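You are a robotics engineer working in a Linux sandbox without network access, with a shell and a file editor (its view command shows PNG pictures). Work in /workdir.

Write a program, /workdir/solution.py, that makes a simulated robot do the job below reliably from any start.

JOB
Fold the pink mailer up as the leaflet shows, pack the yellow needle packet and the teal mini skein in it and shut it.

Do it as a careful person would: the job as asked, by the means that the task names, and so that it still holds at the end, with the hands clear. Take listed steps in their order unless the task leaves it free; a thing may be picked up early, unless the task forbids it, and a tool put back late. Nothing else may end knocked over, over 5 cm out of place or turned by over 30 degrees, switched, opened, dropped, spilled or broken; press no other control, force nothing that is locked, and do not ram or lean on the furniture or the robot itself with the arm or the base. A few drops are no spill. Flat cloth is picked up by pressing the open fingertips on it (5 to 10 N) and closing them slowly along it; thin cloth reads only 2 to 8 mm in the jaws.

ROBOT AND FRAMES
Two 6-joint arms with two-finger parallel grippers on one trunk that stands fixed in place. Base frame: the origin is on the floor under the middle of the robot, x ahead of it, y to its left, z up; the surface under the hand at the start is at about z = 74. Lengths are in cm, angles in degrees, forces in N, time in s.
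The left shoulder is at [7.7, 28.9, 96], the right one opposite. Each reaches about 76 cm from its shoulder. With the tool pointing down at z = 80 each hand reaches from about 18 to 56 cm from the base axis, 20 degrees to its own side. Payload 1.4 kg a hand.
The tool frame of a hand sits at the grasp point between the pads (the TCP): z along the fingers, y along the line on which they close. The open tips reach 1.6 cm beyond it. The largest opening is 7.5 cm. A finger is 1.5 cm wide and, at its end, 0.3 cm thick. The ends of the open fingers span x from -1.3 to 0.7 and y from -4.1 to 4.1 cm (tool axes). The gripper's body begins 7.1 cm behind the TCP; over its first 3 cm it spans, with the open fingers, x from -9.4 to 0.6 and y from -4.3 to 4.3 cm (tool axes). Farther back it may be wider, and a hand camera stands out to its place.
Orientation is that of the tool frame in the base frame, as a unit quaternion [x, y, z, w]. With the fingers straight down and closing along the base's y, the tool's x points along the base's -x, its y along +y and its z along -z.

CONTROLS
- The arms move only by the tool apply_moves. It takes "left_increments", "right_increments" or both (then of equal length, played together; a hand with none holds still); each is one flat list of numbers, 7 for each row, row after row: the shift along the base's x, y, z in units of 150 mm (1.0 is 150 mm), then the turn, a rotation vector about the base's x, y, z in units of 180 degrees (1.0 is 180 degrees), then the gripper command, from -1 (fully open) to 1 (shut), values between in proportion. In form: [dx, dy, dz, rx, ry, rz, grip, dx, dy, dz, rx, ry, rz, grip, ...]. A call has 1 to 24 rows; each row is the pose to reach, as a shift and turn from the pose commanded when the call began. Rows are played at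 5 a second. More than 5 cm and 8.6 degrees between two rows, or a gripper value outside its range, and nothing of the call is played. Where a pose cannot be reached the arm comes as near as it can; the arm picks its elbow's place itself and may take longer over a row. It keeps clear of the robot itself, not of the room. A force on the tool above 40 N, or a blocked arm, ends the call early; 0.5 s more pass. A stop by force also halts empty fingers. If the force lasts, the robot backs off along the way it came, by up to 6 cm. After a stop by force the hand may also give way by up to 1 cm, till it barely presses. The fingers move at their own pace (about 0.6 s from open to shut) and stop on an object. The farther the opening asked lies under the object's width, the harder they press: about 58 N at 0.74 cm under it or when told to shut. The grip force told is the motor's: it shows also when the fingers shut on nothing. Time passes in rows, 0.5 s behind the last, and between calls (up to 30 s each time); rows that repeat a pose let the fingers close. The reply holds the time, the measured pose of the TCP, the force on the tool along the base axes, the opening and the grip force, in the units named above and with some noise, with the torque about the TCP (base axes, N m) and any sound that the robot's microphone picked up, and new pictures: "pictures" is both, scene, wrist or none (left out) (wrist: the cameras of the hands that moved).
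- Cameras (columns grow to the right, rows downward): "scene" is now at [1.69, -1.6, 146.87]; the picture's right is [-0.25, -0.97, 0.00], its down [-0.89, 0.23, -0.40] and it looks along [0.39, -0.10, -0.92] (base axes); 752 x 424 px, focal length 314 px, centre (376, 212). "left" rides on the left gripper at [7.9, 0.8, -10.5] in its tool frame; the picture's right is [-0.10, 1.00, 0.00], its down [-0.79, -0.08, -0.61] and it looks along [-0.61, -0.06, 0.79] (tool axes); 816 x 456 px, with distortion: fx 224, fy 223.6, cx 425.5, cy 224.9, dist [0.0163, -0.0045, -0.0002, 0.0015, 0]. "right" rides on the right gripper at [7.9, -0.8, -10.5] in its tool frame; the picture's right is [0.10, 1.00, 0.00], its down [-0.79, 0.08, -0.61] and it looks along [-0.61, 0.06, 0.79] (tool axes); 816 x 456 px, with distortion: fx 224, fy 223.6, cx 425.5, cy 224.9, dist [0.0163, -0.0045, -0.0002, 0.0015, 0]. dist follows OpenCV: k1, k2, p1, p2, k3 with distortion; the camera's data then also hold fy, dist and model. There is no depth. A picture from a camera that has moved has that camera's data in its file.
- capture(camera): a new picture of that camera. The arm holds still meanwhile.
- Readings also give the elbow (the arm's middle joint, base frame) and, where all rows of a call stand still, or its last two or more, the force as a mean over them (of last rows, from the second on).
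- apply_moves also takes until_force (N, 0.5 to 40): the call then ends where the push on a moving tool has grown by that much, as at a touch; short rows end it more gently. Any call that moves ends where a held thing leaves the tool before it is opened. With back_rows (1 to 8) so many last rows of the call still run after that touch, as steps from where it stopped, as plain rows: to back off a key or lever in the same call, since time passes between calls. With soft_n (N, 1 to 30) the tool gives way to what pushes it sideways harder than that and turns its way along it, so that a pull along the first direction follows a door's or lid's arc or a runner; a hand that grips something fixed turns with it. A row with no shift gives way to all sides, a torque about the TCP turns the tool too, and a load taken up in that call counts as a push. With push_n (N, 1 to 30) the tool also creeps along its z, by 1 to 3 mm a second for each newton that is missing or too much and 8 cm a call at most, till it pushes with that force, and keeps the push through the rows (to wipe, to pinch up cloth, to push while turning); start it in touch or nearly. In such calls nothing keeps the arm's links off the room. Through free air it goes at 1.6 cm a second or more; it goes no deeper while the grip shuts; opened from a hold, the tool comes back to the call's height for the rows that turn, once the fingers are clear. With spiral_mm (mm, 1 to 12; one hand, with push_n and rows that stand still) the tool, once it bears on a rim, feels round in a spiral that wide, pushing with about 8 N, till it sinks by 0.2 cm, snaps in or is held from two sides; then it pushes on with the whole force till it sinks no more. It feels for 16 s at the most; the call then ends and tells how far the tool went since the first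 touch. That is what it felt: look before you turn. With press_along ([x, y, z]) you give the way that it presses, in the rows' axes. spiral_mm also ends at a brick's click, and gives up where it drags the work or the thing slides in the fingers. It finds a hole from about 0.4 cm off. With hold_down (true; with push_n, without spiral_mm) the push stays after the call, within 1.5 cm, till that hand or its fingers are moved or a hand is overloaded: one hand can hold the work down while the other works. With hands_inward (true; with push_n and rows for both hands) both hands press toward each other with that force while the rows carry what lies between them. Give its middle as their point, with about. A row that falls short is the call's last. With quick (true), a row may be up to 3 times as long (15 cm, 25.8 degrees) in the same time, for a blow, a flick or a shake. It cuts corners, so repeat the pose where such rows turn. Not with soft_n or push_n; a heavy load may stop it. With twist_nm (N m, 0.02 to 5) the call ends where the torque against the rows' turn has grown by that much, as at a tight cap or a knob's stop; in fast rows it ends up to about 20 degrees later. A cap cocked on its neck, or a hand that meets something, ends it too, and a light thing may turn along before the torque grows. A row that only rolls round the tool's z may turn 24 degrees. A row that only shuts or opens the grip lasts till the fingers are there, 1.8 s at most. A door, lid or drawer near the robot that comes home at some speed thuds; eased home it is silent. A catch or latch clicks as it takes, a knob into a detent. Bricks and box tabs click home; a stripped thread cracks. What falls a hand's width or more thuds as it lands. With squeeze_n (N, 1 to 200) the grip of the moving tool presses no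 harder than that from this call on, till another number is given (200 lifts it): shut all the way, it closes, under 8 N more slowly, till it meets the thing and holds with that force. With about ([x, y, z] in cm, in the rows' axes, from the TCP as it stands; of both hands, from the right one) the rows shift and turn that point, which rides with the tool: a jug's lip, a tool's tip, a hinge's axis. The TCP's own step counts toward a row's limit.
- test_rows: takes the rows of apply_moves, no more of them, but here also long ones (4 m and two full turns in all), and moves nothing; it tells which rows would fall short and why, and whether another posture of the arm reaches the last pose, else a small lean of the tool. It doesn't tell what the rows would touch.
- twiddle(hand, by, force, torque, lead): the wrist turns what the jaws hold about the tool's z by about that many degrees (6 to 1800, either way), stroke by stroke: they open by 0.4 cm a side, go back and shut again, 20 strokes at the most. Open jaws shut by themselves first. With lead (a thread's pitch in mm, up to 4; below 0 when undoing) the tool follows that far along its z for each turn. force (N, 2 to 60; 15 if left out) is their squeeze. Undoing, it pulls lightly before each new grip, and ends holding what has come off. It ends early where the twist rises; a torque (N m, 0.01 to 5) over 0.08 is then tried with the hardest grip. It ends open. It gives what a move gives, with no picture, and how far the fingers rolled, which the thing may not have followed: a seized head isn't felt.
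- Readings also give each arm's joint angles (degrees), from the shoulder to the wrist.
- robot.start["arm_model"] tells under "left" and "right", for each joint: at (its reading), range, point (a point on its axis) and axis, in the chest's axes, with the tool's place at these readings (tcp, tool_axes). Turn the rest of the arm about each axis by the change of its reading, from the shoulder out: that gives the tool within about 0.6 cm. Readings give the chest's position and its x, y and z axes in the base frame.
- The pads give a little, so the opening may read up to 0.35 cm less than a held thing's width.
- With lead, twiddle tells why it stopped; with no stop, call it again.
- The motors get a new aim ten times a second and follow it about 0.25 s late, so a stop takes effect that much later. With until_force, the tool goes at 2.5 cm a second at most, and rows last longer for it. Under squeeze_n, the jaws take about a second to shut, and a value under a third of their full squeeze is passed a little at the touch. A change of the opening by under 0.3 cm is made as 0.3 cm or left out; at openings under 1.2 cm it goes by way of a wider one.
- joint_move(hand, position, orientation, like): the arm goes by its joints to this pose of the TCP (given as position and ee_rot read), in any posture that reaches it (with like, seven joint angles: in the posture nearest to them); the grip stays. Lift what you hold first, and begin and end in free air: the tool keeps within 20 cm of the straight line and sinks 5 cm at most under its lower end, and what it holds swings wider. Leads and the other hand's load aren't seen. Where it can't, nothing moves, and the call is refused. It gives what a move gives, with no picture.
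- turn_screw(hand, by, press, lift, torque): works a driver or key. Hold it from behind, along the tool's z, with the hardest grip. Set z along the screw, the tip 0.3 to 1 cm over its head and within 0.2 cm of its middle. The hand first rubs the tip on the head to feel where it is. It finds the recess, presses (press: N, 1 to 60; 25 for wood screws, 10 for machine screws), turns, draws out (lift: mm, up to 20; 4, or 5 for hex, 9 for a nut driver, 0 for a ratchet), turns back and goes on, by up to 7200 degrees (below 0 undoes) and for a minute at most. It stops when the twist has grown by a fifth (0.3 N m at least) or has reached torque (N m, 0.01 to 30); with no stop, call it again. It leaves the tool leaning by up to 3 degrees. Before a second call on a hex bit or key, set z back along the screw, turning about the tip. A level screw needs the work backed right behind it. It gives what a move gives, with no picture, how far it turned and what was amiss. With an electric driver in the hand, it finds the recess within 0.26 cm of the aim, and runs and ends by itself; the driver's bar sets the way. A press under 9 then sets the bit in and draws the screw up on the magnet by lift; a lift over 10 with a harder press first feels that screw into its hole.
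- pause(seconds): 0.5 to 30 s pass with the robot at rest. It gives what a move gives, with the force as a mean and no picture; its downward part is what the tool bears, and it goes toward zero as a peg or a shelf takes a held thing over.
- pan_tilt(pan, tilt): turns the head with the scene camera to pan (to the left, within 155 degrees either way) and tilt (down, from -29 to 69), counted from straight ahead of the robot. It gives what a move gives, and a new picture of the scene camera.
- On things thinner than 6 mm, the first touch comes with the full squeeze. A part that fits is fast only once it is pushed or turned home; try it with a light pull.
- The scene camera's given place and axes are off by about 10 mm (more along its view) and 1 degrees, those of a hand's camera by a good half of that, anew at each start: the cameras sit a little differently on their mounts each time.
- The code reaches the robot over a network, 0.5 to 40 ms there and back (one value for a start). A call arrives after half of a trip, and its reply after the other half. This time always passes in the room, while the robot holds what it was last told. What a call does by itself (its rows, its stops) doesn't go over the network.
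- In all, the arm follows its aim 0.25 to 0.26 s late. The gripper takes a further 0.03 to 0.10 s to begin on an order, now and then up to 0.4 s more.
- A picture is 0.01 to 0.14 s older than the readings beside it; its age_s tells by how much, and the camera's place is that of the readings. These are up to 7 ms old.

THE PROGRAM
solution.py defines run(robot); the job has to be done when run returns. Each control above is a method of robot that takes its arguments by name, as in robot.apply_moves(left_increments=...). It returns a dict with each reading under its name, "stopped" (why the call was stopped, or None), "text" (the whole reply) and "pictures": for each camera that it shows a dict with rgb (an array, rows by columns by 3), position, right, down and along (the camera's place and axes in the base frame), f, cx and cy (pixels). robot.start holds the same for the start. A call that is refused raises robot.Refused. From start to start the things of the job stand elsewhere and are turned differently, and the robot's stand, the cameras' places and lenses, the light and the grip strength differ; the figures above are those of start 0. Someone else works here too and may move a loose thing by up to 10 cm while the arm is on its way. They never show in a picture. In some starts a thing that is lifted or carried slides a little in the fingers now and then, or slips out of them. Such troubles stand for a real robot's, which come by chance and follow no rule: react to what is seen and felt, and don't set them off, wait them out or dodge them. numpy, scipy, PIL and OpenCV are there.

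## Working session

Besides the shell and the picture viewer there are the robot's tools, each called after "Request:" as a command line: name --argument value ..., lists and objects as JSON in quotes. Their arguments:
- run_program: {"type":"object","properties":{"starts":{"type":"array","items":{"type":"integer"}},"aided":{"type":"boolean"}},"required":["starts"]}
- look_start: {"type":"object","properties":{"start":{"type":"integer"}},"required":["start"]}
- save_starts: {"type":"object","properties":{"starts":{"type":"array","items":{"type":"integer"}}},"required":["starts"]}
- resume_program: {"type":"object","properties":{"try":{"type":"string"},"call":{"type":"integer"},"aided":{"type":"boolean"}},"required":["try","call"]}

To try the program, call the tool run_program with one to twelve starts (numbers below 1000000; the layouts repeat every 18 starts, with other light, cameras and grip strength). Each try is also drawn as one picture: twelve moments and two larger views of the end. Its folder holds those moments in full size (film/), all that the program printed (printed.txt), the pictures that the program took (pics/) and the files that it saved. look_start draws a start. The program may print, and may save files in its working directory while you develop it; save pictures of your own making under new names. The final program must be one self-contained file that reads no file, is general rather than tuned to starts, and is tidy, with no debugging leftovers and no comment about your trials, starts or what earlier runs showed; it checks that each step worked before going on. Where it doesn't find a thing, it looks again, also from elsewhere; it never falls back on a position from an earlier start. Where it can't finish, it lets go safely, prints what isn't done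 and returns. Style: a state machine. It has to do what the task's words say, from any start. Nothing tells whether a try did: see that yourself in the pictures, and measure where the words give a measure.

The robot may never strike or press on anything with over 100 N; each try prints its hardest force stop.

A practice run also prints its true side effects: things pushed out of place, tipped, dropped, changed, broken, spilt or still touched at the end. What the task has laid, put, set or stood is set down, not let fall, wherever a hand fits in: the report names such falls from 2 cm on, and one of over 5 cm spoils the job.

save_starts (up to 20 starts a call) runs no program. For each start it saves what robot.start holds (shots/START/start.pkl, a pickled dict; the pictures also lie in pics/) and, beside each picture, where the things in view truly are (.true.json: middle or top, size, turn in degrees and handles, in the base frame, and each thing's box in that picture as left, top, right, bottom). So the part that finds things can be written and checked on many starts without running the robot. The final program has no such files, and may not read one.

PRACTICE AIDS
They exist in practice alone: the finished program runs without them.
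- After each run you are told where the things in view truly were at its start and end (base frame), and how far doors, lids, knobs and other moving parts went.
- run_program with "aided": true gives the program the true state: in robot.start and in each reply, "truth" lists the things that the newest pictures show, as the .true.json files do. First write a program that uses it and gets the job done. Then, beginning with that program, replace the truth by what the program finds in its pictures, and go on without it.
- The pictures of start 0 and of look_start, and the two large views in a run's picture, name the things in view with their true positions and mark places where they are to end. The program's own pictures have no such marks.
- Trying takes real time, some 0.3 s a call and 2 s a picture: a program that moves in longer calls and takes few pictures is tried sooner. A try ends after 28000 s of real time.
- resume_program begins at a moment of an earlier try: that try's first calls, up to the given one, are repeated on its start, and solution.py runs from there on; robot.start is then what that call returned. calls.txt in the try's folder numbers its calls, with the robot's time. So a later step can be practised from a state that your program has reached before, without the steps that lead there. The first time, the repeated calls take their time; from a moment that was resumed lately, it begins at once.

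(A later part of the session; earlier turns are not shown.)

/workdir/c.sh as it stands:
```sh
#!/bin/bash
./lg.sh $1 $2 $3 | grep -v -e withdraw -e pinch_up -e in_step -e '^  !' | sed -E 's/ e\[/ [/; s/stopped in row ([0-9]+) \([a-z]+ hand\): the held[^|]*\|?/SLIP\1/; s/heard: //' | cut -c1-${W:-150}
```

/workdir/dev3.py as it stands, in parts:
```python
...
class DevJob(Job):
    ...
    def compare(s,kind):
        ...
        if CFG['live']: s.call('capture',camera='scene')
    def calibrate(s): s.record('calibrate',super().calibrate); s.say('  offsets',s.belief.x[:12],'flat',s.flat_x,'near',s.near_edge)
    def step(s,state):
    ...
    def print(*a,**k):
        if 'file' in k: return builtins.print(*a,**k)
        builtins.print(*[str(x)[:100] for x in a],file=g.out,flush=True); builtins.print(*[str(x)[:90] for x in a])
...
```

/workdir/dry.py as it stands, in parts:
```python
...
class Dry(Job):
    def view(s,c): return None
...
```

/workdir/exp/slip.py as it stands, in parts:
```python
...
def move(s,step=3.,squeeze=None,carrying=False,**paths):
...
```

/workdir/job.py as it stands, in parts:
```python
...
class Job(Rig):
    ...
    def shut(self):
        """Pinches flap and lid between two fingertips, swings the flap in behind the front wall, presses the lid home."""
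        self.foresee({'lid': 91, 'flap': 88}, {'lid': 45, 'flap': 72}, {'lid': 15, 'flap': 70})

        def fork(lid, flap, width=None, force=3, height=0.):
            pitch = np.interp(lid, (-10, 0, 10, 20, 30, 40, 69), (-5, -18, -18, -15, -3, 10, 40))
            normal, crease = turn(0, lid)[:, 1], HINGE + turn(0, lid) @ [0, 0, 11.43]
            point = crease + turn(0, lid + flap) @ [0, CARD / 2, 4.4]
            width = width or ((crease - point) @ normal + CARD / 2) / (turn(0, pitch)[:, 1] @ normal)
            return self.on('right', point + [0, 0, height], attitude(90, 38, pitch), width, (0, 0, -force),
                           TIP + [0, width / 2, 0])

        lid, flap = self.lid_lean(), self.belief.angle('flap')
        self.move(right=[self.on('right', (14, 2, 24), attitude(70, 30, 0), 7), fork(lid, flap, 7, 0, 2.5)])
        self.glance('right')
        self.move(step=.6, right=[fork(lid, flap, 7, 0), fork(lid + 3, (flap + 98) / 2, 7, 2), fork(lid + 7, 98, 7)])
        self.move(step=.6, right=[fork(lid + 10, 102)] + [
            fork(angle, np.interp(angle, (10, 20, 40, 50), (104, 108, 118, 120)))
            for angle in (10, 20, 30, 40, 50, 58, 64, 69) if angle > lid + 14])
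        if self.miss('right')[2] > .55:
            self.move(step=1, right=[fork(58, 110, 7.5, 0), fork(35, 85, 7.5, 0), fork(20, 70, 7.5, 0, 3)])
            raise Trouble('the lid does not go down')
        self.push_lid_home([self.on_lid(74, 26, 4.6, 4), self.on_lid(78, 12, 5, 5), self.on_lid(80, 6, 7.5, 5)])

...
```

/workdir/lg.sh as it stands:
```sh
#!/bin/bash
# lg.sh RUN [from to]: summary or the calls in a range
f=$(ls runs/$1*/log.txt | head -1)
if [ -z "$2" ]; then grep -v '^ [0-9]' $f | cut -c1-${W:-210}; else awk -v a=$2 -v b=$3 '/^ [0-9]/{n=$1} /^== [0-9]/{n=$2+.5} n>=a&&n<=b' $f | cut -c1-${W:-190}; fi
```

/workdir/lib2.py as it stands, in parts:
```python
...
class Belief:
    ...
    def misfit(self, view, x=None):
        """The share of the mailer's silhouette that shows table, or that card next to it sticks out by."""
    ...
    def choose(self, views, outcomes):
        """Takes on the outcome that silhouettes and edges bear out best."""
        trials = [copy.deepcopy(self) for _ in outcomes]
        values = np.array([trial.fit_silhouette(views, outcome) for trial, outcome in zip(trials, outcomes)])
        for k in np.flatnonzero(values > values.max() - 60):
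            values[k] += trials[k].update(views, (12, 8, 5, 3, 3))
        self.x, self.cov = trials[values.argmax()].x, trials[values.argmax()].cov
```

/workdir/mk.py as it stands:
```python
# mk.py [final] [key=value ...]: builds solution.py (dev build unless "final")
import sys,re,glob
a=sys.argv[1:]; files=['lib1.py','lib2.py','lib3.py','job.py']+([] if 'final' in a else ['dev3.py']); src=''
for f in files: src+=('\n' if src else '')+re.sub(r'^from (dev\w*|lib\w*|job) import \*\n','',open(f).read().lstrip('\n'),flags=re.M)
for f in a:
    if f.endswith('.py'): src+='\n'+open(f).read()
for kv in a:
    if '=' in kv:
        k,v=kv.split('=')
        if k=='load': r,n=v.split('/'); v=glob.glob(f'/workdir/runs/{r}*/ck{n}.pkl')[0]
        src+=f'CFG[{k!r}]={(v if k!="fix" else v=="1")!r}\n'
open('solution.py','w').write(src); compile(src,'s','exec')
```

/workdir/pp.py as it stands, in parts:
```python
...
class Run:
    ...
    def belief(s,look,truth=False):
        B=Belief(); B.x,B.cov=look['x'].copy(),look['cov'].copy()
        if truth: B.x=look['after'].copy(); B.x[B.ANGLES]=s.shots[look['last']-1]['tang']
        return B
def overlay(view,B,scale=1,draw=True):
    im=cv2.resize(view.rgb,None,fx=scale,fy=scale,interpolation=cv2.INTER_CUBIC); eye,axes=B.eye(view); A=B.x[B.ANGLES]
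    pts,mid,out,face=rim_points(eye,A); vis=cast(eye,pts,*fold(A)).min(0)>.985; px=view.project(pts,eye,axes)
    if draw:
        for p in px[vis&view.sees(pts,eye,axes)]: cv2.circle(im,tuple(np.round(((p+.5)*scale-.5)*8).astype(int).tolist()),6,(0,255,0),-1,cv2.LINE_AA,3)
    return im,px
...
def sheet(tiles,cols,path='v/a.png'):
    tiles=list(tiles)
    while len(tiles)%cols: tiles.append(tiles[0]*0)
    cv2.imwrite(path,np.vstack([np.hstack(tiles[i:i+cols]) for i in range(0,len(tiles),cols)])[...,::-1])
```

```bash
cd /workdir && mkdir -p old/v110 && cp lib?.py job.py dev3.py old/v110/ && python3 - <<'E'
s=open('job.py').read()
s=s.replace("pitch = np.interp(lid, (-10, 0, 10, 20, 30, 40, 69), (-5, -18, -18, -15, -3, 10, 40))","pitch = np.interp(lid, (-10, 0, 10, 30, 50, 69), (-5, -18, -9, 14, 31, 40))")
s=s.replace("""        self.move(step=.6, right=[fork(lid + 10, 102)] + [
            fork(angle, np.interp(angle, (10, 20, 40, 50), (104, 108, 118, 120)))
            for angle in (10, 20, 30, 40, 50, 58, 64, 69) if angle > lid + 14])
""","""        self.move(step=.6, right=[fork(lid + 10, 102)] + [fork(angle, 98 + angle / 2) for angle in (10, 20, 30, 40)
                                                          if angle > lid + 14])
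        self.belief.choose([self.view('left'), self.view('scene')], [{'lid': 38, 'flap': 120}])
        self.move(step=.6, right=[fork(angle, 120) for angle in (50, 58, 64, 69)])
""")
open('job.py','w').write(s)
s=open('dev3.py').read()
s=s.replace("    def calibrate(s):","""    def move(s,*a,**k):
        f=sys._getframe(1)
        if f.f_code.co_name=='shut' and s.shots and s.shots[-1]['n']==s.n and s.shots[-1]['tag'].startswith('shut'): s.compare('mid')
        super().move(*a,**k)
    def calibrate(s):""")
open('dev3.py','w').write(s)
E
python3 mk.py fix=0 load=110_start58/454 split=6 until=reopen
```

```text
(no output)
```

Request:
resume_program --try "110_start58" --call 454 --aided true

```text
start 58: the program ran to its end; ended at 1015 s after 33 calls; force stops 0; side effects: none; picture: runs/112_start58/film.png
truly, at the start (base frame, cm): pink mailer middle [29.6, 8.3, 74.1], turned -76.0 degrees; yellow needle packet middle [27.3, -31.0, 74.8], turned -89.0 degrees; pink mailer inside top [30.0, 8.4, 74.3], turned -76.0 degrees; teal mini skein middle [34.8, 32.9, 75.7], turned 11.0 degrees; pink mailer right front ear middle [23.7, -5.0, 74.1], turned to -0.0 degrees (shut 90.0, open 0.0); pink mailer right outer wall middle [32.6, -3.8, 74.1], turned to -0.0 degrees (shut 90.0, open 0.0); pink mailer right wall top middle [33.4, -7.2, 74.1], turned to 0.0 degrees (shut 90.0, open 0.0); pink mailer right inner wall middle [34.2, -10.5, 74.1], turned to 0.0 degrees (shut 90.0, open 0.0); pink mailer front wall middle [20.8, 6.2, 74.1], turned to 0.0 degrees (shut 90.0, open 0.0); pink mailer right back ear middle [41.0, -0.8, 74.1], turned to 0.0 degrees (shut 90.0, open 0.0); pink mailer back wall middle [38.4, 10.5, 74.1], turned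 to -0.0 degrees (shut 90.0, open 0.0); pink mailer left front ear middle [18.2, 17.5, 74.1], turned to -0.0 degrees (shut 90.0, open 0.0); pink mailer right lid wing middle [49.6, 2.3, 74.1], turned to 0.0 degrees (shut 90.0, open 0.0); pink mailer left outer wall middle [26.7, 20.5, 74.1], turned to -0.0 degrees (shut 90.0, open 0.0); pink mailer lid middle [47.1, 12.6, 74.1], turned to -0.0 degrees (shut 90.0, open 0.0); pink mailer left back ear middle [35.5, 21.7, 74.1], turned to 0.0 degrees (shut 90.0, open 0.0)
truly, at the end (base frame, cm): pink mailer left wall top middle [36.8, 9.9, 80.4], turned to 90.9 degrees (shut 90.0, open 0.0); pink mailer right wall top middle [37.1, -8.2, 80.5], turned to 89.5 degrees (shut 90.0, open 0.0); pink mailer left outer wall middle [36.8, 10.2, 77.3], turned to 89.6 degrees (shut 90.0, open 0.0); pink mailer right outer wall middle [37.1, -8.5, 77.3], turned to 89.6 degrees (shut 90.0, open 0.0); pink mailer left inner wall middle [36.8, 9.5, 77.3], turned to 88.4 degrees (shut 90.0, open 0.0); pink mailer left lid wing middle [36.9, 8.9, 77.9], turned to 93.7 degrees (shut 90.0, open 0.0); pink mailer right inner wall middle [37.1, -7.8, 77.4], turned to 89.8 degrees (shut 90.0, open 0.0); pink mailer right lid wing middle [37.2, -7.2, 77.9], turned to 95.0 degrees (shut 90.0, open 0.0); pink mailer lid middle [37.0, 0.8, 80.2], turned to 91.5 degrees (shut 90.0, open 0.0); pink mailer front wall middle [31.0, 0.7, 77.3], turned to 89.4 degrees (shut 90.0, open 0.0); pink mailer tuck flap middle [31.3, 0.7, 77.2], turned to 88.1 degrees (shut 90.0, open 0.0); pink mailer back wall middle [42.8, 0.9, 77.3], turned to 90.8 degrees (shut 90.0, open 0.0); mailer leaflet middle [71.7, 3.7, 87.3], turned -100.0 degrees
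truly, parts that move: pink mailer right front ear turns from 90 (shut) to 0 (open) degrees: -0 at the start, -0 to -0 on the way, -0 at the end; pink mailer right outer wall turns from 90 (shut) to 0 (open) degrees: -0 at the start, -0 to 89.6 on the way, 89.6 at the end; pink mailer right wall top turns from 90 (shut) to 0 (open) degrees: 0 at the start, 0 to 89.6 on the way, 89.5 at the end; pink mailer right inner wall turns from 90 (shut) to 0 (open) degrees: 0 at the start, 0 to 89.8 on the way, 89.8 at the end; pink mailer front wall turns from 90 (shut) to 0 (open) degrees: 0 at the start, 0 to 90.4 on the way, 89.4 at the end; pink mailer right back ear turns from 90 (shut) to 0 (open) degrees: 0 at the start, 0 to 0 on the way, 0 at the end; pink mailer back wall turns from 90 (shut) to 0 (open) degrees: -0 at the start, -0 to 91.2 on the way, 90.8 at the end; pink mailer left front ear turns from 90 (shut) to 0 (open) degrees: -0 at the start, -0 to -0 on the way, -0 at the end
Done: the mailer is folded, packed and shut.
```

```bash
cd /workdir && ./c.sh 112 454 500; python3 mk.py fix=0 load=110_start62/468 split=6 until=reopen
```

```text
== 454 shut [ 36.2   0.6 -89. ] front=90 back=89 lid=-10 flap=62 RW=95 LW=94 t=957
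 455 shut:13 R[13.5 -2.9 21.6] [13.5 -7.5 -1.4] f[0 -1 -1] w7.2 [36.2 0.6 -89. ] front=90 back=89 lid=-10 flap=62 RFE=90 RBE=90 RO=90 RT=90 RI=90 RW=9
 456 shut:13 R[6.4 1.9 23.9] [6.4 -2.8 0.9] f[0 -2 -1] w7.2 
 457 shut:13 R[-0.1 4.5 23.1] [-0.1 -0.1 0.1] f[1 -3 -1] w7.2 
 glance err[ 0.2 -0.1 0.3] 
 460 shut:15 R[-0. 4.2 20.2] [-0. 1.9 2.5] f[0 3 2] w6.9 lid=-6 flap=69 
 461 shut:15 R[0. 2.5 18.1] [0. 0.2 0.5] f[1 -3 2] w6.9 lid=-1 flap=93 
 462 shut:15 R[0.1 2.3 17.8] [0.1 0. 0.1] f[1 -2 3] w6.9 lid=0 flap=96 
 463 shut:16 R[0.1 1.2 16.8] [0.1 4.5 5.7] f[-1 2 3] w4.7 lid=2 flap=106 
 464 shut:16 R[0. 0.1 16.2] [0. 3.4 5. ] f[0 2 3] w4.7 lid=9 flap=107 
 465 shut:16 R[0.1 -0.8 15.4] [0.1 2.4 4.2] f[-1 1 3] w4.7 lid=14 flap=109 
 466 shut:16 R[0.1 -1.5 14.6] [0.1 1.7 3.4] f[0 1 3] w4.6 lid=18 flap=113 
 467 shut:16 R[0.1 -2.4 13.3] [0.1 0.9 2.2] f[-2 2 2] w4.3 [35.9 0.6 -90. ] lid=25 flap=120 
 468 shut:16 R[0.2 -3.3 11.7] [0.2 -0.1 0.5] f[-1 -1 3] w4.3 lid=36 flap=121 
 469 shut:16 R[0.1 -3.6 11.1] [0.1 -0.4 -0.1] f[-1 0 3] w4.3 lid=40 
 mid err[ 0.1 -0.1 0.8] 
 473 shut:19 R[-0.1 -4. 6.3] [-0.1 0.2 0.1] f[1 0 3] w4.4 [37.4 0.9 -88. ] lid=72 flap=108 
 474 push_lid_home:1 R[0.4 0.2 8.6] [0.4 1.3 1.7] f[1 -1 2] w4.8 lid=80 flap=98 
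 475 push_lid_home:1 R[0.5 -0.5 7.7] [0.5 0.6 0.8] f[1 1 1] w6.7 [37.2 0.9 -89. ] lid=84 flap=96 
 476 push_lid_home:1 R[0.6 -1.2 6.4] [0.6 -0.2 -0.4] f[1 -1 8] w7.5 [36.9 0.8 -89. ] lid=91 flap=88 
 477 bear_down:4 R[0.5 -1.3 6.3] [0.5 -0.2 -0.3] f[5 -3 18] w7.4 
 478 bear_down:4 R[0.4 -1.4 6.4] [0.4 -0.3 -0.5] f[6 -2 14] w7.5 
 479 bear_down:4 R[0.5 -1.3 6.5] [0.5 -0.2 -0.6] f[1 -1 8] w7.5 
 480 push_lid_home:3 
 481 push_lid_home:4 R[0.1 -1. 11.7] [0.1 0.1 0.1] f[0 -1 -1] w7.5 
 BAD review err[ 0.2 -0.1 0.2] lid=86/92 flap=84/88
Done: the mailer is folded, packed and shut.
== end 487 [ 36.9   0.8 -89. ] base=0 front=89 back=91 lid=92 flap=88 RFE=90 RBE=90 RO=90 RT=90 RI=90 RW=95 LFE=90 LBE=90 LO=90 LT=91 LI=88 LW=94 t=10
```

Request:
resume_program --try "110_start62" --call 468 --aided true

```text
start 62: the program ran to its end; ended at 1039 s after 36 calls; force stops 0; side effects: none; picture: runs/113_start62/film.png
truly, at the start (base frame, cm): pink mailer middle [37.1, -2.2, 74.1], turned -121.0 degrees; yellow needle packet middle [47.2, -37.4, 74.8], turned 99.0 degrees; pink mailer inside top [37.4, -2.5, 74.3], turned -121.0 degrees; teal mini skein middle [35.7, 25.6, 75.7], turned -24.0 degrees; pink mailer right back ear middle [38.6, -16.8, 74.1], turned to 0.0 degrees (shut 90.0, open 0.0); pink mailer right outer wall middle [30.6, -12.9, 74.1], turned to -0.0 degrees (shut 90.0, open 0.0); pink mailer right lid wing middle [47.0, -20.6, 74.1], turned to 0.0 degrees (shut 90.0, open 0.0); pink mailer right wall top middle [28.7, -15.9, 74.1], turned to 0.0 degrees (shut 90.0, open 0.0); pink mailer right inner wall middle [27.0, -18.8, 74.1], turned to 0.0 degrees (shut 90.0, open 0.0); pink mailer left front ear middle [35.5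, 12.3, 74.1], turned to -0.0 degrees (shut 90.0, open 0.0); pink mailer back wall middle [44.8, -7.0, 74.1], turned to -0.0 degrees (shut 90.0, open 0.0); pink mailer front wall middle [29.3, 2.4, 74.1], turned to 0.0 degrees (shut 90.0, open 0.0); pink mailer lid middle [52.4, -11.6, 74.1], turned to -0.0 degrees (shut 90.0, open 0.0); pink mailer left outer wall middle [43.6, 8.4, 74.1], turned to -0.0 degrees (shut 90.0, open 0.0); pink mailer left wall top middle [45.4, 11.4, 74.1], turned to 0.0 degrees (shut 90.0, open 0.0); pink mailer right front ear middle [23.4, -7.5, 74.1], turned to -0.0 degrees (shut 90.0, open 0.0)
truly, at the end (base frame, cm): pink mailer right wall top middle [35.1, -9.1, 80.5], turned to 88.4 degrees (shut 90.0, open 0.0); pink mailer left wall top middle [35.4, 9.0, 80.4], turned to 90.5 degrees (shut 90.0, open 0.0); pink mailer right outer wall middle [35.1, -9.4, 77.3], turned to 89.6 degrees (shut 90.0, open 0.0); pink mailer right inner wall middle [35.1, -8.7, 77.4], turned to 91.0 degrees (shut 90.0, open 0.0); pink mailer right lid wing middle [35.2, -8.1, 77.9], turned to 94.9 degrees (shut 90.0, open 0.0); pink mailer left outer wall middle [35.4, 9.3, 77.3], turned to 89.6 degrees (shut 90.0, open 0.0); pink mailer left inner wall middle [35.4, 8.6, 77.3], turned to 88.8 degrees (shut 90.0, open 0.0); pink mailer left lid wing middle [35.5, 8.0, 77.9], turned to 92.6 degrees (shut 90.0, open 0.0); pink mailer lid middle [35.3, -0.1, 80.2], turned to 91.4 degrees (shut 90.0, open 0.0); pink mailer front wall middle [29.3, 0.0, 77.3], turned to 89.4 degrees (shut 90.0, open 0.0); pink mailer tuck flap middle [29.6, 0.0, 77.2], turned to 88.2 degrees (shut 90.0, open 0.0); pink mailer back wall middle [41.1, -0.1, 77.3],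 turned to 90.8 degrees (shut 90.0, open 0.0)
truly, parts that move: pink mailer right back ear turns from 90 (shut) to 0 (open) degrees: 0 at the start, -10.5 to 137.9 on the way, 89.5 at the end; pink mailer right outer wall turns from 90 (shut) to 0 (open) degrees: -0 at the start, -0.2 to 90 on the way, 89.6 at the end; pink mailer right lid wing turns from 90 (shut) to 0 (open) degrees: 0 at the start, 0 to 158.9 on the way, 94.9 at the end; pink mailer right wall top turns from 90 (shut) to 0 (open) degrees: 0 at the start, -1 to 90.4 on the way, 88.4 at the end; pink mailer right inner wall turns from 90 (shut) to 0 (open) degrees: 0 at the start, 0 to 113.2 on the way, 91 at the end; pink mailer left front ear turns from 90 (shut) to 0 (open) degrees: -0 at the start, -10.5 to 142.2 on the way, 89.5 at the end; pink mailer back wall turns from 90 (shut) to 0 (open) degrees: -0 at the start, -0.1 to 141.4 on the way, 90.8 at the end; pink mailer front wall turns from 90 (shut) to 0 (open) degrees: 0 at the start, 0 to 139.9 on the way, 89.4 at the end
Done: the mailer is folded, packed and shut.
```

```bash
cd /workdir && ./c.sh 113 468 520
```

```text
== 468 shut [ 35.4   0.6 -90. ] front=90 back=89 lid=-5 flap=59 RW=95 LW=93 t=978
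 469 shut:13 R[13.7 -2.7 21.4] [13.7 -6.3 -1.5] f[0 -1 -1] w7.2 [35.4 0.6 -90. ] front=90 back=89 lid=-5 flap=59 RFE=90 RBE=90 RO=90 RT=88 RI=91 RW=95
 470 shut:13 R[5.3 1.6 23.6] [5.3 -1.9 0.7] f[1 -2 -2] w7.2 
 471 shut:13 R[-0.2 4.3 22.7] [-0.2 0.7 -0.3] f[0 -2 -1] w7.2 
 BAD glance err[ 2. 0.4 -1.7] 
 476 shut:15 R[0. 3.2 20.3] [0. 1.8 3. ] f[0 2 2] w7.2 lid=-3 flap=70 
 477 shut:15 R[0.1 1.5 17.6] [0.1 0.2 0.2] f[1 1 3] w7.2 lid=2 flap=100 
 478 shut:15 R[0. 1.2 17.2] [0. -0.1 -0.1] f[1 -1 3] w7.2 flap=104 
 479 shut:16 R[0.1 1.2 16.6] [0.1 4.4 5.4] f[-1 3 4] w5.1 lid=4 flap=109 
 480 shut:16 R[0.1 0. 16.2] [0.1 3.3 5. ] f[-1 1 4] w4.8 lid=9 
 481 shut:16 R[0.2 -0.9 15.4] [0.2 2.4 4.2] f[-1 1 3] w4.8 lid=14 flap=112 
 482 shut:16 R[0.2 -1.6 14.5] [0.2 1.6 3.4] f[-1 1 4] w4.6 lid=17 flap=116 
 483 shut:16 R[0.1 -2.4 13.3] [0.1 0.8 2.1] f[-1 1 3] w4.5 lid=23 flap=123 
 484 shut:16 R[0.1 -3. 11.7] [0.1 0.2 0.5] f[-1 0 4] w4.4 lid=31 flap=129 
 485 shut:16 R[0.1 -3.2 11.2] [0.1 0. -0. ] f[-1 1 3] w4.3 lid=34 flap=130 
 BAD mid err[ 1.2 -0.6 -0.4] flap=122/130
 489 shut:19 R[-0.2 -3.4 9.9] [-0.2 0.8 3.7] f[-2 2 2] w4.3 [35. 0.3 -90. ] lid=43 
 490 shut:19 R[0.1 -4.5 6.8] [0.1 -0.2 0.6] f[-2 0 2] w4.4 [35.3 0.1 -90. ] lid=67 flap=122 
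 491 shut:19 R[0.1 -4.3 6.1] [0.1 -0. -0.1] f[-1 -1 2] w4.6 [35.8 0.1 -90. ] lid=72 flap=117 
 492 push_lid_home:1 R[-0. 0.7 9.1] [-0. 1.8 2.3] f[0 0 2] w4.6 [36.1 0.1 -91. ] lid=76 flap=103 
 493 push_lid_home:1 R[0.3 -0. 7.9] [0.3 1. 1. ] f[1 0 3] w5.9 [35.8 0. -91. ] lid=82 flap=97 
 494 push_lid_home:1 R[0.5 -0.9 6.6] [0.5 0.1 -0.3] f[3 -1 6] w7.5 [35.3 0. -91. ] lid=91 flap=88 
 495 bear_down:4 R[0.4 -1. 6.5] [0.4 0.1 -0.1] f[6 -4 17] w7.5 
 496 bear_down:4 R[0.4 -1. 6.5] [0.4 0.1 -0.4] f[3 -1 10] w7.5 
 497 push_lid_home:3 
 498 push_lid_home:4 R[0. -1. 11.7] [0. 0.1 0.1] f[-1 0 -1] w7.5 
 review err[ 1.1 -0.5 0.2] lid=87/91 flap=85/88
Done: the mailer is folded, packed and shut.
== end 504 [ 35.3  -0.1 -91. ] base=0 front=89 back=91 lid=91 flap=88 RFE=90 RBE=90 RO=90 RT=88 RI=91 RW=95 LFE=90 LBE=90 LO=90 LT=90 LI=89 LW=93 t=10
```

```bash
cd /workdir && python3 - <<'E'
s=open('job.py').read()
s=s.replace("pitch = np.interp(lid, (-10, 0, 10, 30, 50, 69), (-5, -18, -9, 14, 31, 40))","pitch = np.interp(lid, (-10, 0, 20, 40, 69), (-5, -18, -4, 13, 42))")
open('job.py','w').write(s)
E
python3 mk.py fix=0 load=110_start58/454 split=8 until=reopen
```

```text
(no output)
```

Request:
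resume_program --try "110_start58" --call 454 --aided true

```text
start 58: the program ran to its end; ended at 1011 s after 29 calls; force stops 0; side effects: none; picture: runs/114_start58/film.png
truly, at the start (base frame, cm): pink mailer middle [29.6, 8.3, 74.1], turned -76.0 degrees; yellow needle packet middle [27.3, -31.0, 74.8], turned -89.0 degrees; pink mailer inside top [30.0, 8.4, 74.3], turned -76.0 degrees; teal mini skein middle [34.8, 32.9, 75.7], turned 11.0 degrees; pink mailer right front ear middle [23.7, -5.0, 74.1], turned to -0.0 degrees (shut 90.0, open 0.0); pink mailer right outer wall middle [32.6, -3.8, 74.1], turned to -0.0 degrees (shut 90.0, open 0.0); pink mailer right wall top middle [33.4, -7.2, 74.1], turned to 0.0 degrees (shut 90.0, open 0.0); pink mailer right inner wall middle [34.2, -10.5, 74.1], turned to 0.0 degrees (shut 90.0, open 0.0); pink mailer front wall middle [20.8, 6.2, 74.1], turned to 0.0 degrees (shut 90.0, open 0.0); pink mailer right back ear middle [41.0, -0.8, 74.1], turned to 0.0 degrees (shut 90.0, open 0.0); pink mailer back wall middle [38.4, 10.5, 74.1], turned to -0.0 degrees (shut 90.0, open 0.0); pink mailer left front ear middle [18.2, 17.5, 74.1], turned to -0.0 degrees (shut 90.0, open 0.0); pink mailer right lid wing middle [49.6, 2.3, 74.1], turned to 0.0 degrees (shut 90.0, open 0.0); pink mailer left outer wall middle [26.7, 20.5, 74.1], turned to -0.0 degrees (shut 90.0, open 0.0); pink mailer lid middle [47.1, 12.6, 74.1], turned to -0.0 degrees (shut 90.0, open 0.0); pink mailer left back ear middle [35.5, 21.7, 74.1], turned to 0.0 degrees (shut 90.0, open 0.0)
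truly, at the end (base frame, cm): pink mailer right wall top middle [35.7, -8.4, 80.5], turned to 89.6 degrees (shut 90.0, open 0.0); pink mailer left wall top middle [36.2, 9.7, 80.4], turned to 90.9 degrees (shut 90.0, open 0.0); pink mailer right outer wall middle [35.6, -8.7, 77.3], turned to 89.6 degrees (shut 90.0, open 0.0); pink mailer left outer wall middle [36.2, 10.0, 77.3], turned to 89.6 degrees (shut 90.0, open 0.0); pink mailer right inner wall middle [35.7, -8.0, 77.4], turned to 89.8 degrees (shut 90.0, open 0.0); pink mailer left inner wall middle [36.2, 9.3, 77.3], turned to 88.4 degrees (shut 90.0, open 0.0); pink mailer right lid wing middle [35.8, -7.3, 77.9], turned to 95.0 degrees (shut 90.0, open 0.0); pink mailer left lid wing middle [36.3, 8.7, 77.9], turned to 93.7 degrees (shut 90.0, open 0.0); pink mailer lid middle [36.0, 0.6, 80.2], turned to 91.4 degrees (shut 90.0, open 0.0); pink mailer front wall middle [30.0, 0.8, 77.3], turned to 89.4 degrees (shut 90.0, open 0.0); pink mailer tuck flap middle [30.3, 0.8, 77.2], turned to 88.2 degrees (shut 90.0, open 0.0); pink mailer back wall middle [41.8, 0.5, 77.3], turned to 90.9 degrees (shut 90.0, open 0.0); mailer leaflet middle [71.7, 3.7, 87.3], turned -100.0 degrees
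truly, parts that move: pink mailer right front ear turns from 90 (shut) to 0 (open) degrees: -0 at the start, -0 to -0 on the way, -0 at the end; pink mailer right outer wall turns from 90 (shut) to 0 (open) degrees: -0 at the start, -0 to 89.6 on the way, 89.6 at the end; pink mailer right wall top turns from 90 (shut) to 0 (open) degrees: 0 at the start, 0 to 89.6 on the way, 89.6 at the end; pink mailer right inner wall turns from 90 (shut) to 0 (open) degrees: 0 at the start, 0 to 89.8 on the way, 89.8 at the end; pink mailer front wall turns from 90 (shut) to 0 (open) degrees: 0 at the start, 0 to 90.2 on the way, 89.4 at the end; pink mailer right back ear turns from 90 (shut) to 0 (open) degrees: 0 at the start, 0 to 0 on the way, 0 at the end; pink mailer back wall turns from 90 (shut) to 0 (open) degrees: -0 at the start, -0 to 91.2 on the way, 90.9 at the end; pink mailer left front ear turns from 90 (shut) to 0 (open) degrees: -0 at the start, -0 to -0 on the way, -0 at the end
Done: the mailer is folded, packed and shut.
```

```bash
cd /workdir && python3 mk.py fix=0 load=110_start62/468 split=8 until=reopen
```

```text
(no output)
```

Request:
resume_program --try "110_start62" --call 468 --aided true

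```text
start 62: the program ran to its end; ended at 1023 s after 30 calls; force stops 0; side effects: none; picture: runs/115_start62/film.png
truly, at the start (base frame, cm): pink mailer middle [37.1, -2.2, 74.1], turned -121.0 degrees; yellow needle packet middle [47.2, -37.4, 74.8], turned 99.0 degrees; pink mailer inside top [37.4, -2.5, 74.3], turned -121.0 degrees; teal mini skein middle [35.7, 25.6, 75.7], turned -24.0 degrees; pink mailer right back ear middle [38.6, -16.8, 74.1], turned to 0.0 degrees (shut 90.0, open 0.0); pink mailer right outer wall middle [30.6, -12.9, 74.1], turned to -0.0 degrees (shut 90.0, open 0.0); pink mailer right lid wing middle [47.0, -20.6, 74.1], turned to 0.0 degrees (shut 90.0, open 0.0); pink mailer right wall top middle [28.7, -15.9, 74.1], turned to 0.0 degrees (shut 90.0, open 0.0); pink mailer right inner wall middle [27.0, -18.8, 74.1], turned to 0.0 degrees (shut 90.0, open 0.0); pink mailer left front ear middle [35.5, 12.3, 74.1], turned to -0.0 degrees (shut 90.0, open 0.0); pink mailer back wall middle [44.8, -7.0, 74.1], turned to -0.0 degrees (shut 90.0, open 0.0); pink mailer front wall middle [29.3, 2.4, 74.1], turned to 0.0 degrees (shut 90.0, open 0.0); pink mailer lid middle [52.4, -11.6, 74.1], turned to -0.0 degrees (shut 90.0, open 0.0); pink mailer left outer wall middle [43.6, 8.4, 74.1], turned to -0.0 degrees (shut 90.0, open 0.0); pink mailer left wall top middle [45.4, 11.4, 74.1], turned to 0.0 degrees (shut 90.0, open 0.0); pink mailer right front ear middle [23.4, -7.5, 74.1], turned to -0.0 degrees (shut 90.0, open 0.0)
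truly, at the end (base frame, cm): pink mailer middle [32.2, 3.1, 74.1], turned -92.0 degrees; yellow needle packet middle [33.0, -0.2, 75.1], turned 179.0 degrees; pink mailer inside top [32.6, 3.0, 74.3], turned -92.0 degrees; teal mini skein middle [33.0, 6.7, 76.0], turned 6.0 degrees; pink mailer left lid wing middle [34.3, 11.1, 85.3], turned to 92.6 degrees (shut 90.0, open 0.0); pink mailer left wall top middle [32.5, 12.1, 80.4], turned to 90.5 degrees (shut 90.0, open 0.0); pink mailer right lid wing middle [33.9, -5.0, 85.3], turned to 94.9 degrees (shut 90.0, open 0.0); pink mailer right wall top middle [32.0, -6.0, 80.5], turned to 88.2 degrees (shut 90.0, open 0.0); pink mailer left outer wall middle [32.5, 12.4, 77.3], turned to 89.6 degrees (shut 90.0, open 0.0); pink mailer left inner wall middle [32.4, 11.7, 77.3], turned to 88.9 degrees (shut 90.0, open 0.0); pink mailer right outer wall middle [32.0, -6.3, 77.3], turned to 89.6 degrees (shut 90.0, open 0.0); pink mailer right inner wall middle [32.0, -5.6, 77.4], turned to 91.1 degrees (shut 90.0, open 0.0); pink mailer tuck flap middle [32.0, 3.1, 92.3], turned to 52.7 degrees (shut 90.0, open 0.0); pink mailer lid middle [36.3, 2.9, 85.9], turned to 16.8 degrees (shut 90.0, open 0.0); pink mailer front wall middle [26.3, 3.2, 77.3], turned to 90.2 degrees (shut 90.0, open 0.0); pink mailer back wall middle [38.1, 2.9, 77.3], turned to 90.7 degrees (shut 90.0, open 0.0)
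truly, parts that move: pink mailer right back ear turns from 90 (shut) to 0 (open) degrees: 0 at the start, 0 to 89.5 on the way, 89.5 at the end; pink mailer right outer wall turns from 90 (shut) to 0 (open) degrees: -0 at the start, -0 to 89.6 on the way, 89.6 at the end; pink mailer right lid wing turns from 90 (shut) to 0 (open) degrees: 0 at the start, 0 to 95 on the way, 94.9 at the end; pink mailer right wall top turns from 90 (shut) to 0 (open) degrees: 0 at the start, 0 to 88.5 on the way, 88.2 at the end; pink mailer right inner wall turns from 90 (shut) to 0 (open) degrees: 0 at the start, 0 to 91.1 on the way, 91.1 at the end; pink mailer left front ear turns from 90 (shut) to 0 (open) degrees: -0 at the start, -0 to -0 on the way, -0 at the end; pink mailer back wall turns from 90 (shut) to 0 (open) degrees: -0 at the start, -0 to 91.2 on the way, 90.7 at the end; pink mailer front wall turns from 90 (shut) to 0 (open) degrees: 0 at the start, 0 to 90.2 on the way, 90.2 at the end
shut was cut short: the lid does not go down
```

```bash
cd /workdir && python3 mk.py fix=0 load=110_start60/446 split=8 until=reopen
```

```text
(no output)
```

Request:
resume_program --try "110_start60" --call 446 --aided true

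```text
start 60: the program ran to its end; ended at 991 s after 28 calls; force stops 0; side effects: none; picture: runs/116_start60/film.png
truly, at the start (base frame, cm): pink mailer middle [42.3, -0.2, 74.1], turned -72.0 degrees; yellow needle packet middle [32.3, -41.0, 74.8], turned -42.0 degrees; pink mailer inside top [42.7, -0.1, 74.3], turned -72.0 degrees; teal mini skein middle [47.6, 26.1, 75.7], turned -33.0 degrees; pink mailer right front ear middle [37.4, -14.0, 74.1], turned to -0.0 degrees (shut 90.0, open 0.0); pink mailer right wall top middle [47.3, -15.4, 74.1], turned to 0.0 degrees (shut 90.0, open 0.0); pink mailer right outer wall middle [46.2, -12.1, 74.1], turned to -0.0 degrees (shut 90.0, open 0.0); pink mailer right inner wall middle [48.3, -18.7, 74.1], turned to 0.0 degrees (shut 90.0, open 0.0); pink mailer front wall middle [33.8, -3.0, 74.1], turned to 0.0 degrees (shut 90.0, open 0.0); pink mailer left front ear middle [30.3, 8.1, 74.1], turned to -0.0 degrees (shut 90.0, open 0.0); pink mailer right back ear middle [54.4, -8.5, 74.1], turned to 0.0 degrees (shut 90.0, open 0.0); pink mailer left wall top middle [37.4, 15.0, 74.1], turned to 0.0 degrees (shut 90.0, open 0.0); pink mailer left outer wall middle [38.5, 11.7, 74.1], turned to -0.0 degrees (shut 90.0, open 0.0); pink mailer left inner wall middle [36.4, 18.3, 74.1], turned to 0.0 degrees (shut 90.0, open 0.0); pink mailer back wall middle [51.0, 2.6, 74.1], turned to -0.0 degrees (shut 90.0, open 0.0); pink mailer left back ear middle [47.3, 13.6, 74.1], turned to 0.0 degrees (shut 90.0, open 0.0)
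truly, at the end (base frame, cm): pink mailer right wall top middle [36.6, -8.9, 80.5], turned to 89.7 degrees (shut 90.0, open 0.0); pink mailer left wall top middle [36.8, 9.2, 80.4], turned to 90.7 degrees (shut 90.0, open 0.0); pink mailer right outer wall middle [36.6, -9.2, 77.3], turned to 89.6 degrees (shut 90.0, open 0.0); pink mailer left outer wall middle [36.8, 9.5, 77.3], turned to 89.6 degrees (shut 90.0, open 0.0); pink mailer right inner wall middle [36.6, -8.5, 77.4], turned to 89.7 degrees (shut 90.0, open 0.0); pink mailer right lid wing middle [36.7, -7.9, 77.9], turned to 94.4 degrees (shut 90.0, open 0.0); pink mailer left inner wall middle [36.8, 8.8, 77.3], turned to 88.7 degrees (shut 90.0, open 0.0); pink mailer left lid wing middle [36.8, 8.2, 77.9], turned to 93.6 degrees (shut 90.0, open 0.0); pink mailer lid middle [36.7, 0.2, 80.2], turned to 91.3 degrees (shut 90.0, open 0.0); pink mailer front wall middle [30.8, 0.2, 77.3], turned to 89.3 degrees (shut 90.0, open 0.0); pink mailer tuck flap middle [31.1, 0.2, 77.2], turned to 88.3 degrees (shut 90.0, open 0.0); pink mailer back wall middle [42.5, 0.1, 77.3], turned to 91.0 degrees (shut 90.0, open 0.0)
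truly, parts that move: pink mailer right front ear turns from 90 (shut) to 0 (open) degrees: -0 at the start, -16.9 to 144.9 on the way, 89.5 at the end; pink mailer right wall top turns from 90 (shut) to 0 (open) degrees: 0 at the start, -1.2 to 91.3 on the way, 89.7 at the end; pink mailer right outer wall turns from 90 (shut) to 0 (open) degrees: -0 at the start, -0.2 to 90.1 on the way, 89.6 at the end; pink mailer right inner wall turns from 90 (shut) to 0 (open) degrees: 0 at the start, 0 to 111.9 on the way, 89.7 at the end; pink mailer front wall turns from 90 (shut) to 0 (open) degrees: 0 at the start, 0 to 142.4 on the way, 89.3 at the end; pink mailer left front ear turns from 90 (shut) to 0 (open) degrees: -0 at the start, -16.9 to 142.3 on the way, 89.5 at the end; pink mailer right back ear turns from 90 (shut) to 0 (open) degrees: 0 at the start, -12.9 to 141.6 on the way, 89.5 at the end; pink mailer left wall top turns from 90 (shut) to 0 (open) degrees: 0 at the start, -1.2 to 98.3 on the way, 90.7 at the end
Done: the mailer is folded, packed and shut.
```

```bash
cd /workdir && for r in 114 115 116; do ./c.sh $r 440 520 | grep -v -e shut:13 -e bear_down -e push_lid_home:[34]; done
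```

```text
== 454 shut [ 36.2   0.6 -89. ] front=90 back=89 lid=-10 flap=62 RW=95 LW=94 t=957
 glance err[ 0.2 -0.1 0.3] 
 459 shut:15 R[-0. 3.7 19.5] [-0. 1.5 1.8] f[1 0 1] w6.9 lid=-5 flap=75 
 460 shut:15 R[0.1 2.2 17.8] [0.1 -0. 0.1] f[1 0 3] w6.9 lid=1 flap=97 
 461 shut:16 R[0.1 0.6 16.6] [0.1 3.9 5.4] f[-2 2 2] w4.7 lid=5 flap=107 
 462 shut:16 R[0.1 -0.9 15.3] [0.1 2.3 4.1] f[0 2 4] w4.7 lid=14 flap=110 
 463 shut:16 R[0. -2.3 13.6] [0. 0.9 2.5] f[0 1 3] w4.7 lid=26 flap=114 
 464 shut:16 R[0.1 -3.4 11.5] [0.1 -0.2 0.3] f[-1 1 5] w4.7 lid=39 flap=118 
 465 shut:16 R[0.1 -3.5 11.1] [0.1 -0.3 -0.1] f[0 0 4] w4.6 lid=40 flap=120 
 mid err[ 0.1 -0.1 -0. ] 
 469 shut:19 R[0.2 -4.1 8.7] [0.2 0.2 2.5] f[0 -1 1] w4.5 lid=55 flap=124 
 470 shut:19 R[0.1 -4.5 5.9] [0.1 -0.3 -0.2] f[1 -2 6] w4.5 [36.4 0.7 -90. ] lid=71 flap=120 
 471 push_lid_home:1 R[0.1 0.3 8.4] [0.1 1.4 1.5] f[0 -1 2] w4.8 [36.7 0.8 -91. ] lid=80 flap=98 
 472 push_lid_home:1 R[0.4 -1.2 6.5] [0.4 -0.1 -0.3] f[1 0 6] w7.5 [35.9 0.6 -92. ] lid=91 flap=88 
 review err[ 0.2 -0.1 0.5] lid=87/91 flap=85/88
Done: the mailer is folded, packed and shut.
== end 483 [ 35.9   0.6 -92. ] base=0 front=89 back=91 lid=91 flap=88 RFE=90 RBE=90 RO=90 RT=90 RI=90 RW=95 LFE=90 LBE=90 LO=90 LT=91 LI=88 LW=94 t=10
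== 468 shut [ 35.4   0.6 -90. ] front=90 back=89 lid=-5 flap=59 RW=95 LW=93 t=978
 BAD glance err[ 2. -0.4 -0.1] 
 475 shut:15 R[0.1 2.7 19.5] [0.1 1.4 2.1] f[2 -2 0] w7.2 [35.4 0.6 -90. ] t3 flap=62 
 476 shut:15 R[0.2 1.6 16.8] [0.2 0.3 -0.5] f[0 -1 1] w7.2 [35.4 0.6 -90. ] t2 flap=65 
 477 shut:16 R[0.3 1.1 16.1] [0.3 4.3 4.9] f[-1 2 0] w5.1 [32.4 0.8 -92. ] t9 lid=-7 flap=67 
 478 shut:16 R[0.2 0.1 15.6] [0.2 3.3 4.4] f[1 3 5] w5.1 [32.4 0.9 -92. ] t5 flap=70 
 479 shut:16 R[-0.4 -0.3 14.8] [-0.4 2.9 3.6] f[1 2 10] w5.1 [32.3 1.2 -91. ] t3 flap=77 
 480 shut:16 R[-0.9 -0.3 13.7] [-0.9 2.9 2.5] f[3 1 12] w5.1 [32.1 1.7 -91. ] t1 lid=-8 flap=88 
 481 shut:16 R[-1. -0. 13.1] [-1. 3.2 1.9] f[5 2 14] w5.1 flap=96 
 BAD mid err[ 1.2 -0.5 -0.4] flap=120/96
 485 shut:19 R[-1.5 0.1 12.6] [-1.5 4.4 6.4] f[5 -2 16] w5.0 [31.8 3.2 -92. ] back=90 lid=13 flap=79 
 486 shut:19 R[-2. -2.5 10. ] [-2. 1.7 3.8] f[0 -3 12] w5.0 [32.6 3.7 -91. ] t1 lid=41 flap=63 
 487 shut:19 R[-1.9 -2.8 8.9] [-1.9 1.4 2.7] f[-2 -3 11] w5.0 [32.7 3.7 -91. ] t1 lid=48 
 488 shut:21 R[-0.2 -4.3 12.2] [-0.2 -1.9 -8.1] f[1 0 0] w7.5 [32.3 3.1 -91. ] lid=23 
 489 shut:21 R[-0.1 -2.7 18.6] [-0.1 -0.3 -1.7] f[1 -1 -1] w7.5 [32.2 3. -92. ] lid=16 flap=53 
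 490 shut:21 R[-0.1 -2.1 20.2] [-0.1 0.3 -0.1] f[1 -1 -1] w7.5 
shut was cut short: the lid does not go down
 491 back_off:5 L[-19.4 -2.8 21.6] [-0. 0.2 0.1] f[0 0 -1] w7.5 
 492 back_off:5 R[3.1 2. 27. ] [-0.1 0.3 0.1] f[0 0 -1] w7.5 
 review err[ 1.2 -0.6 0.6] skein[ 3.5 -3.6 -6. ] p0/22 packet[ 3.7 -3. 1. ] p0/0
== end 498 [ 32.2   3.1 -92. ] base=0 front=90 back=91 lid=17 flap=53 RFE=90 RBE=90 RO=90 RT=88 RI=91 RW=95 LFE=90 LBE=90 LO=90 LT=90 LI=89 LW=93 t=10
== 446 shut [ 36.8   0.4 -89. ] front=90 back=89 lid=-3 flap=58 RW=94 LW=94 t=939
 glance err[ 0. -0.3 -0.6] 
 451 shut:15 R[-0.1 2.1 19.1] [-0.1 1.1 1.9] f[0 1 3] w7.2 lid=-0 flap=78 
 452 shut:15 R[0. 0.7 17. ] [0. -0.3 -0.2] f[-1 2 3] w7.2 lid=5 flap=100 
 453 shut:16 R[0. -0. 16.1] [0. 3.2 4.9] f[0 1 4] w4.8 lid=9 flap=106 
 454 shut:16 R[0.1 -1.5 14.6] [0.1 1.7 3.4] f[1 2 4] w4.8 lid=18 flap=111 
 455 shut:16 R[0.1 -2.8 12.8] [0.1 0.4 1.6] f[1 0 4] w4.6 lid=30 flap=116 
 456 shut:16 R[0.1 -3.6 11. ] [0.1 -0.4 -0.2] f[0 -1 5] w4.6 lid=41 flap=119 
 mid err[-0.2 -0.2 0. ] 
 460 shut:19 R[0.1 -4.3 8.5] [0.1 -0.1 2.3] f[1 -2 3] w4.5 lid=57 flap=121 
 461 shut:19 R[-0. -4.4 5.9] [-0. -0.2 -0.3] f[1 -2 7] w4.4 [37.2 0.4 -90. ] lid=72 flap=120 
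 462 push_lid_home:1 R[0.2 0.2 8.3] [0.2 1.3 1.4] f[0 -1 2] w4.9 [37.5 0.4 -90. ] lid=80 flap=98 
 463 push_lid_home:1 R[0.4 -1.1 6.4] [0.4 -0. -0.4] f[2 1 5] w7.5 [36.8 0.2 -90. ] front=89 lid=91 flap=88 
 review err[-0.2 -0.2 0. ] lid=86/91 flap=85/88
Done: the mailer is folded, packed and shut.
== end 474 [ 36.7   0.2 -91. ] base=0 front=89 back=91 lid=91 flap=88 RFE=90 RBE=90 RO=90 RT=90 RI=90 RW=94 LFE=90 LBE=90 LO=90 LT=91 LI=89 LW=94 t=99
```

```bash
cd /workdir && grep -E 'glance|review|offsets' runs/110_start62/log.txt | awk '{printf "%s | ", $0}' | sed -E 's/ +/ /g; s/glance err/g/g; s/review err/r/g' | cut -c1-2600; python3 - <<'E'
from pp import *
r=Run('115'); L=r.looks[0]; print(L['kind'],L['first'],L['last'])
t=[]
for k in range(L['first'],L['last']):
    v=r.view(k); B=r.belief(L); print('misfit',B.misfit(v), v.joints['right'], B.x[B.POSE],B.x[B.OFFSETS['right']])
    t.append(overlay(v,B)[0]); B.x=L['after']; t.append(overlay(v,B)[0]); print(B.misfit(v),B.x[B.POSE],B.x[B.ANGLES][:5],B.x[B.OFFSETS['right']])
sheet(t[-2:],2)
E
```

```text
 offsets [ 0.8 0.3 0.5 1.3 2.8 -1.1 -0.1 -0.5 0.3 -6.8 0.1 1.1] flat 32.5 near 25.0 | r[ 1. -0.6 -0.3] | r[ 0.9 -0.6 -0.3] | r[ 0.9 -0.6 -0.4] | g[ 1. -0.5 -0.4] | r[ 1. -0.5 -0.1] | g[ 0.9 -0.5 0. ] | r[ 1. -0.5 -0.1] | g[ 1. -0.4 0.1] | r[ 0.9 -0.5 0.2] | g[ 0.9 -0.5 0.4] | r[ 1. -0.5 0.4] | g[ 0.9 -0.3 0.4] | r[ 1. -0.5 -0.4] | r[ 1. -0.6 -0.4] | r[ 1. -0.5 -0.3] | r[ 1.1 -0.5 -0.2] | g[ 1.1 -0.5 -0.3] | r[ 1. -0.5 -0.3] | g[ 1. -0.6 -0.1] | r[ 1. -0.5 0.3] | g[ 1. -0.4 0.3] | r[ 1.1 -0.5 0.3] | g[ 1.1 -0.4 0.4] | g[ 1. -0.6 0.6] | r[ 1.2 -0.5 -0.4] | g[ 1.2 -0.6 -0.4] | g[ 1.2 -0.5 0. ] | r[ 1.2 -0.6 0.2] | g[ 1.1 -0.5 0.2] | g[ 1.2 -0.7 0.3] | r[ 1.2 -0.6 -0.4] RW=99/95 | g[ 1.2 -0.6 -0.2] | g[ 1.1 -0.4 0. ] | r[ 1.2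 -0.6 -0.3] | g[ 1.2 -0.5 -0.3] | r[ 1.1 -0.6 -0.5] RW=98/95 | g[ 1.1 -0.6 -0.4] | r[ 1.1 -0.6 -0.2] | BAD g[ 2. 0.6 -2.3] | r[ 1.1 -0.6 0.2] lid=20/17 RW=98/95 skein[ 3.8 -1. -12. ] p0/22 packet[ 3. -0.9 -8. ] p0/0 | g[ 1.1 -0.6 0.3] lid=20/17 | g[ 1.1 -0.8 0.1] lid=20/17 | r[ 1.1 -0.6 -0.4] skein[ 4.3 -2.3 -13. ] p0/22 packet[ 3.5 -2.2 -8. ] p0/0 | g[ 1.1 -0.6 -0.4] | r[ 1.2 -0.6 -0.1] | BAD g[ 1.9 -0. 0.1] | r[ 1.1 -0.6 0.1] flap=84/88 skein[ 2.2 -0.5 -11. ] p0/22 packet[3. 0. 0.] p0/0 | 
glance 0 2
misfit 0.12043629753067717 [ 28.7  52.2  33.5  88.4  52.4 -55.4] [ 36.5   0.   74.    0.    0.  -90.2] [-0.3 -0.3  0.6 -7.5  0.1  1.3]
0.0647010647010647 [ 37.4   0.2  74.    0.    0.  -90.1] [ 0.  89.5 89.7 -5.8 61.2] [-0.3 -0.3  0.6 -7.5  0.1  1.3]
misfit 0.12240601503759399 [ 28.7  52.2  33.6  88.3  52.4 -55.3] [ 36.5   0.   74.    0.    0.  -90.2] [-0.3 -0.3  0.6 -7.5  0.1  1.3]
0.0589000976244712 [ 37.4   0.2  74.    0.    0.  -90.1] [ 0.  89.5 89.7 -5.8 61.2] [-0.3 -0.3  0.6 -7.5  0.1  1.3]
```

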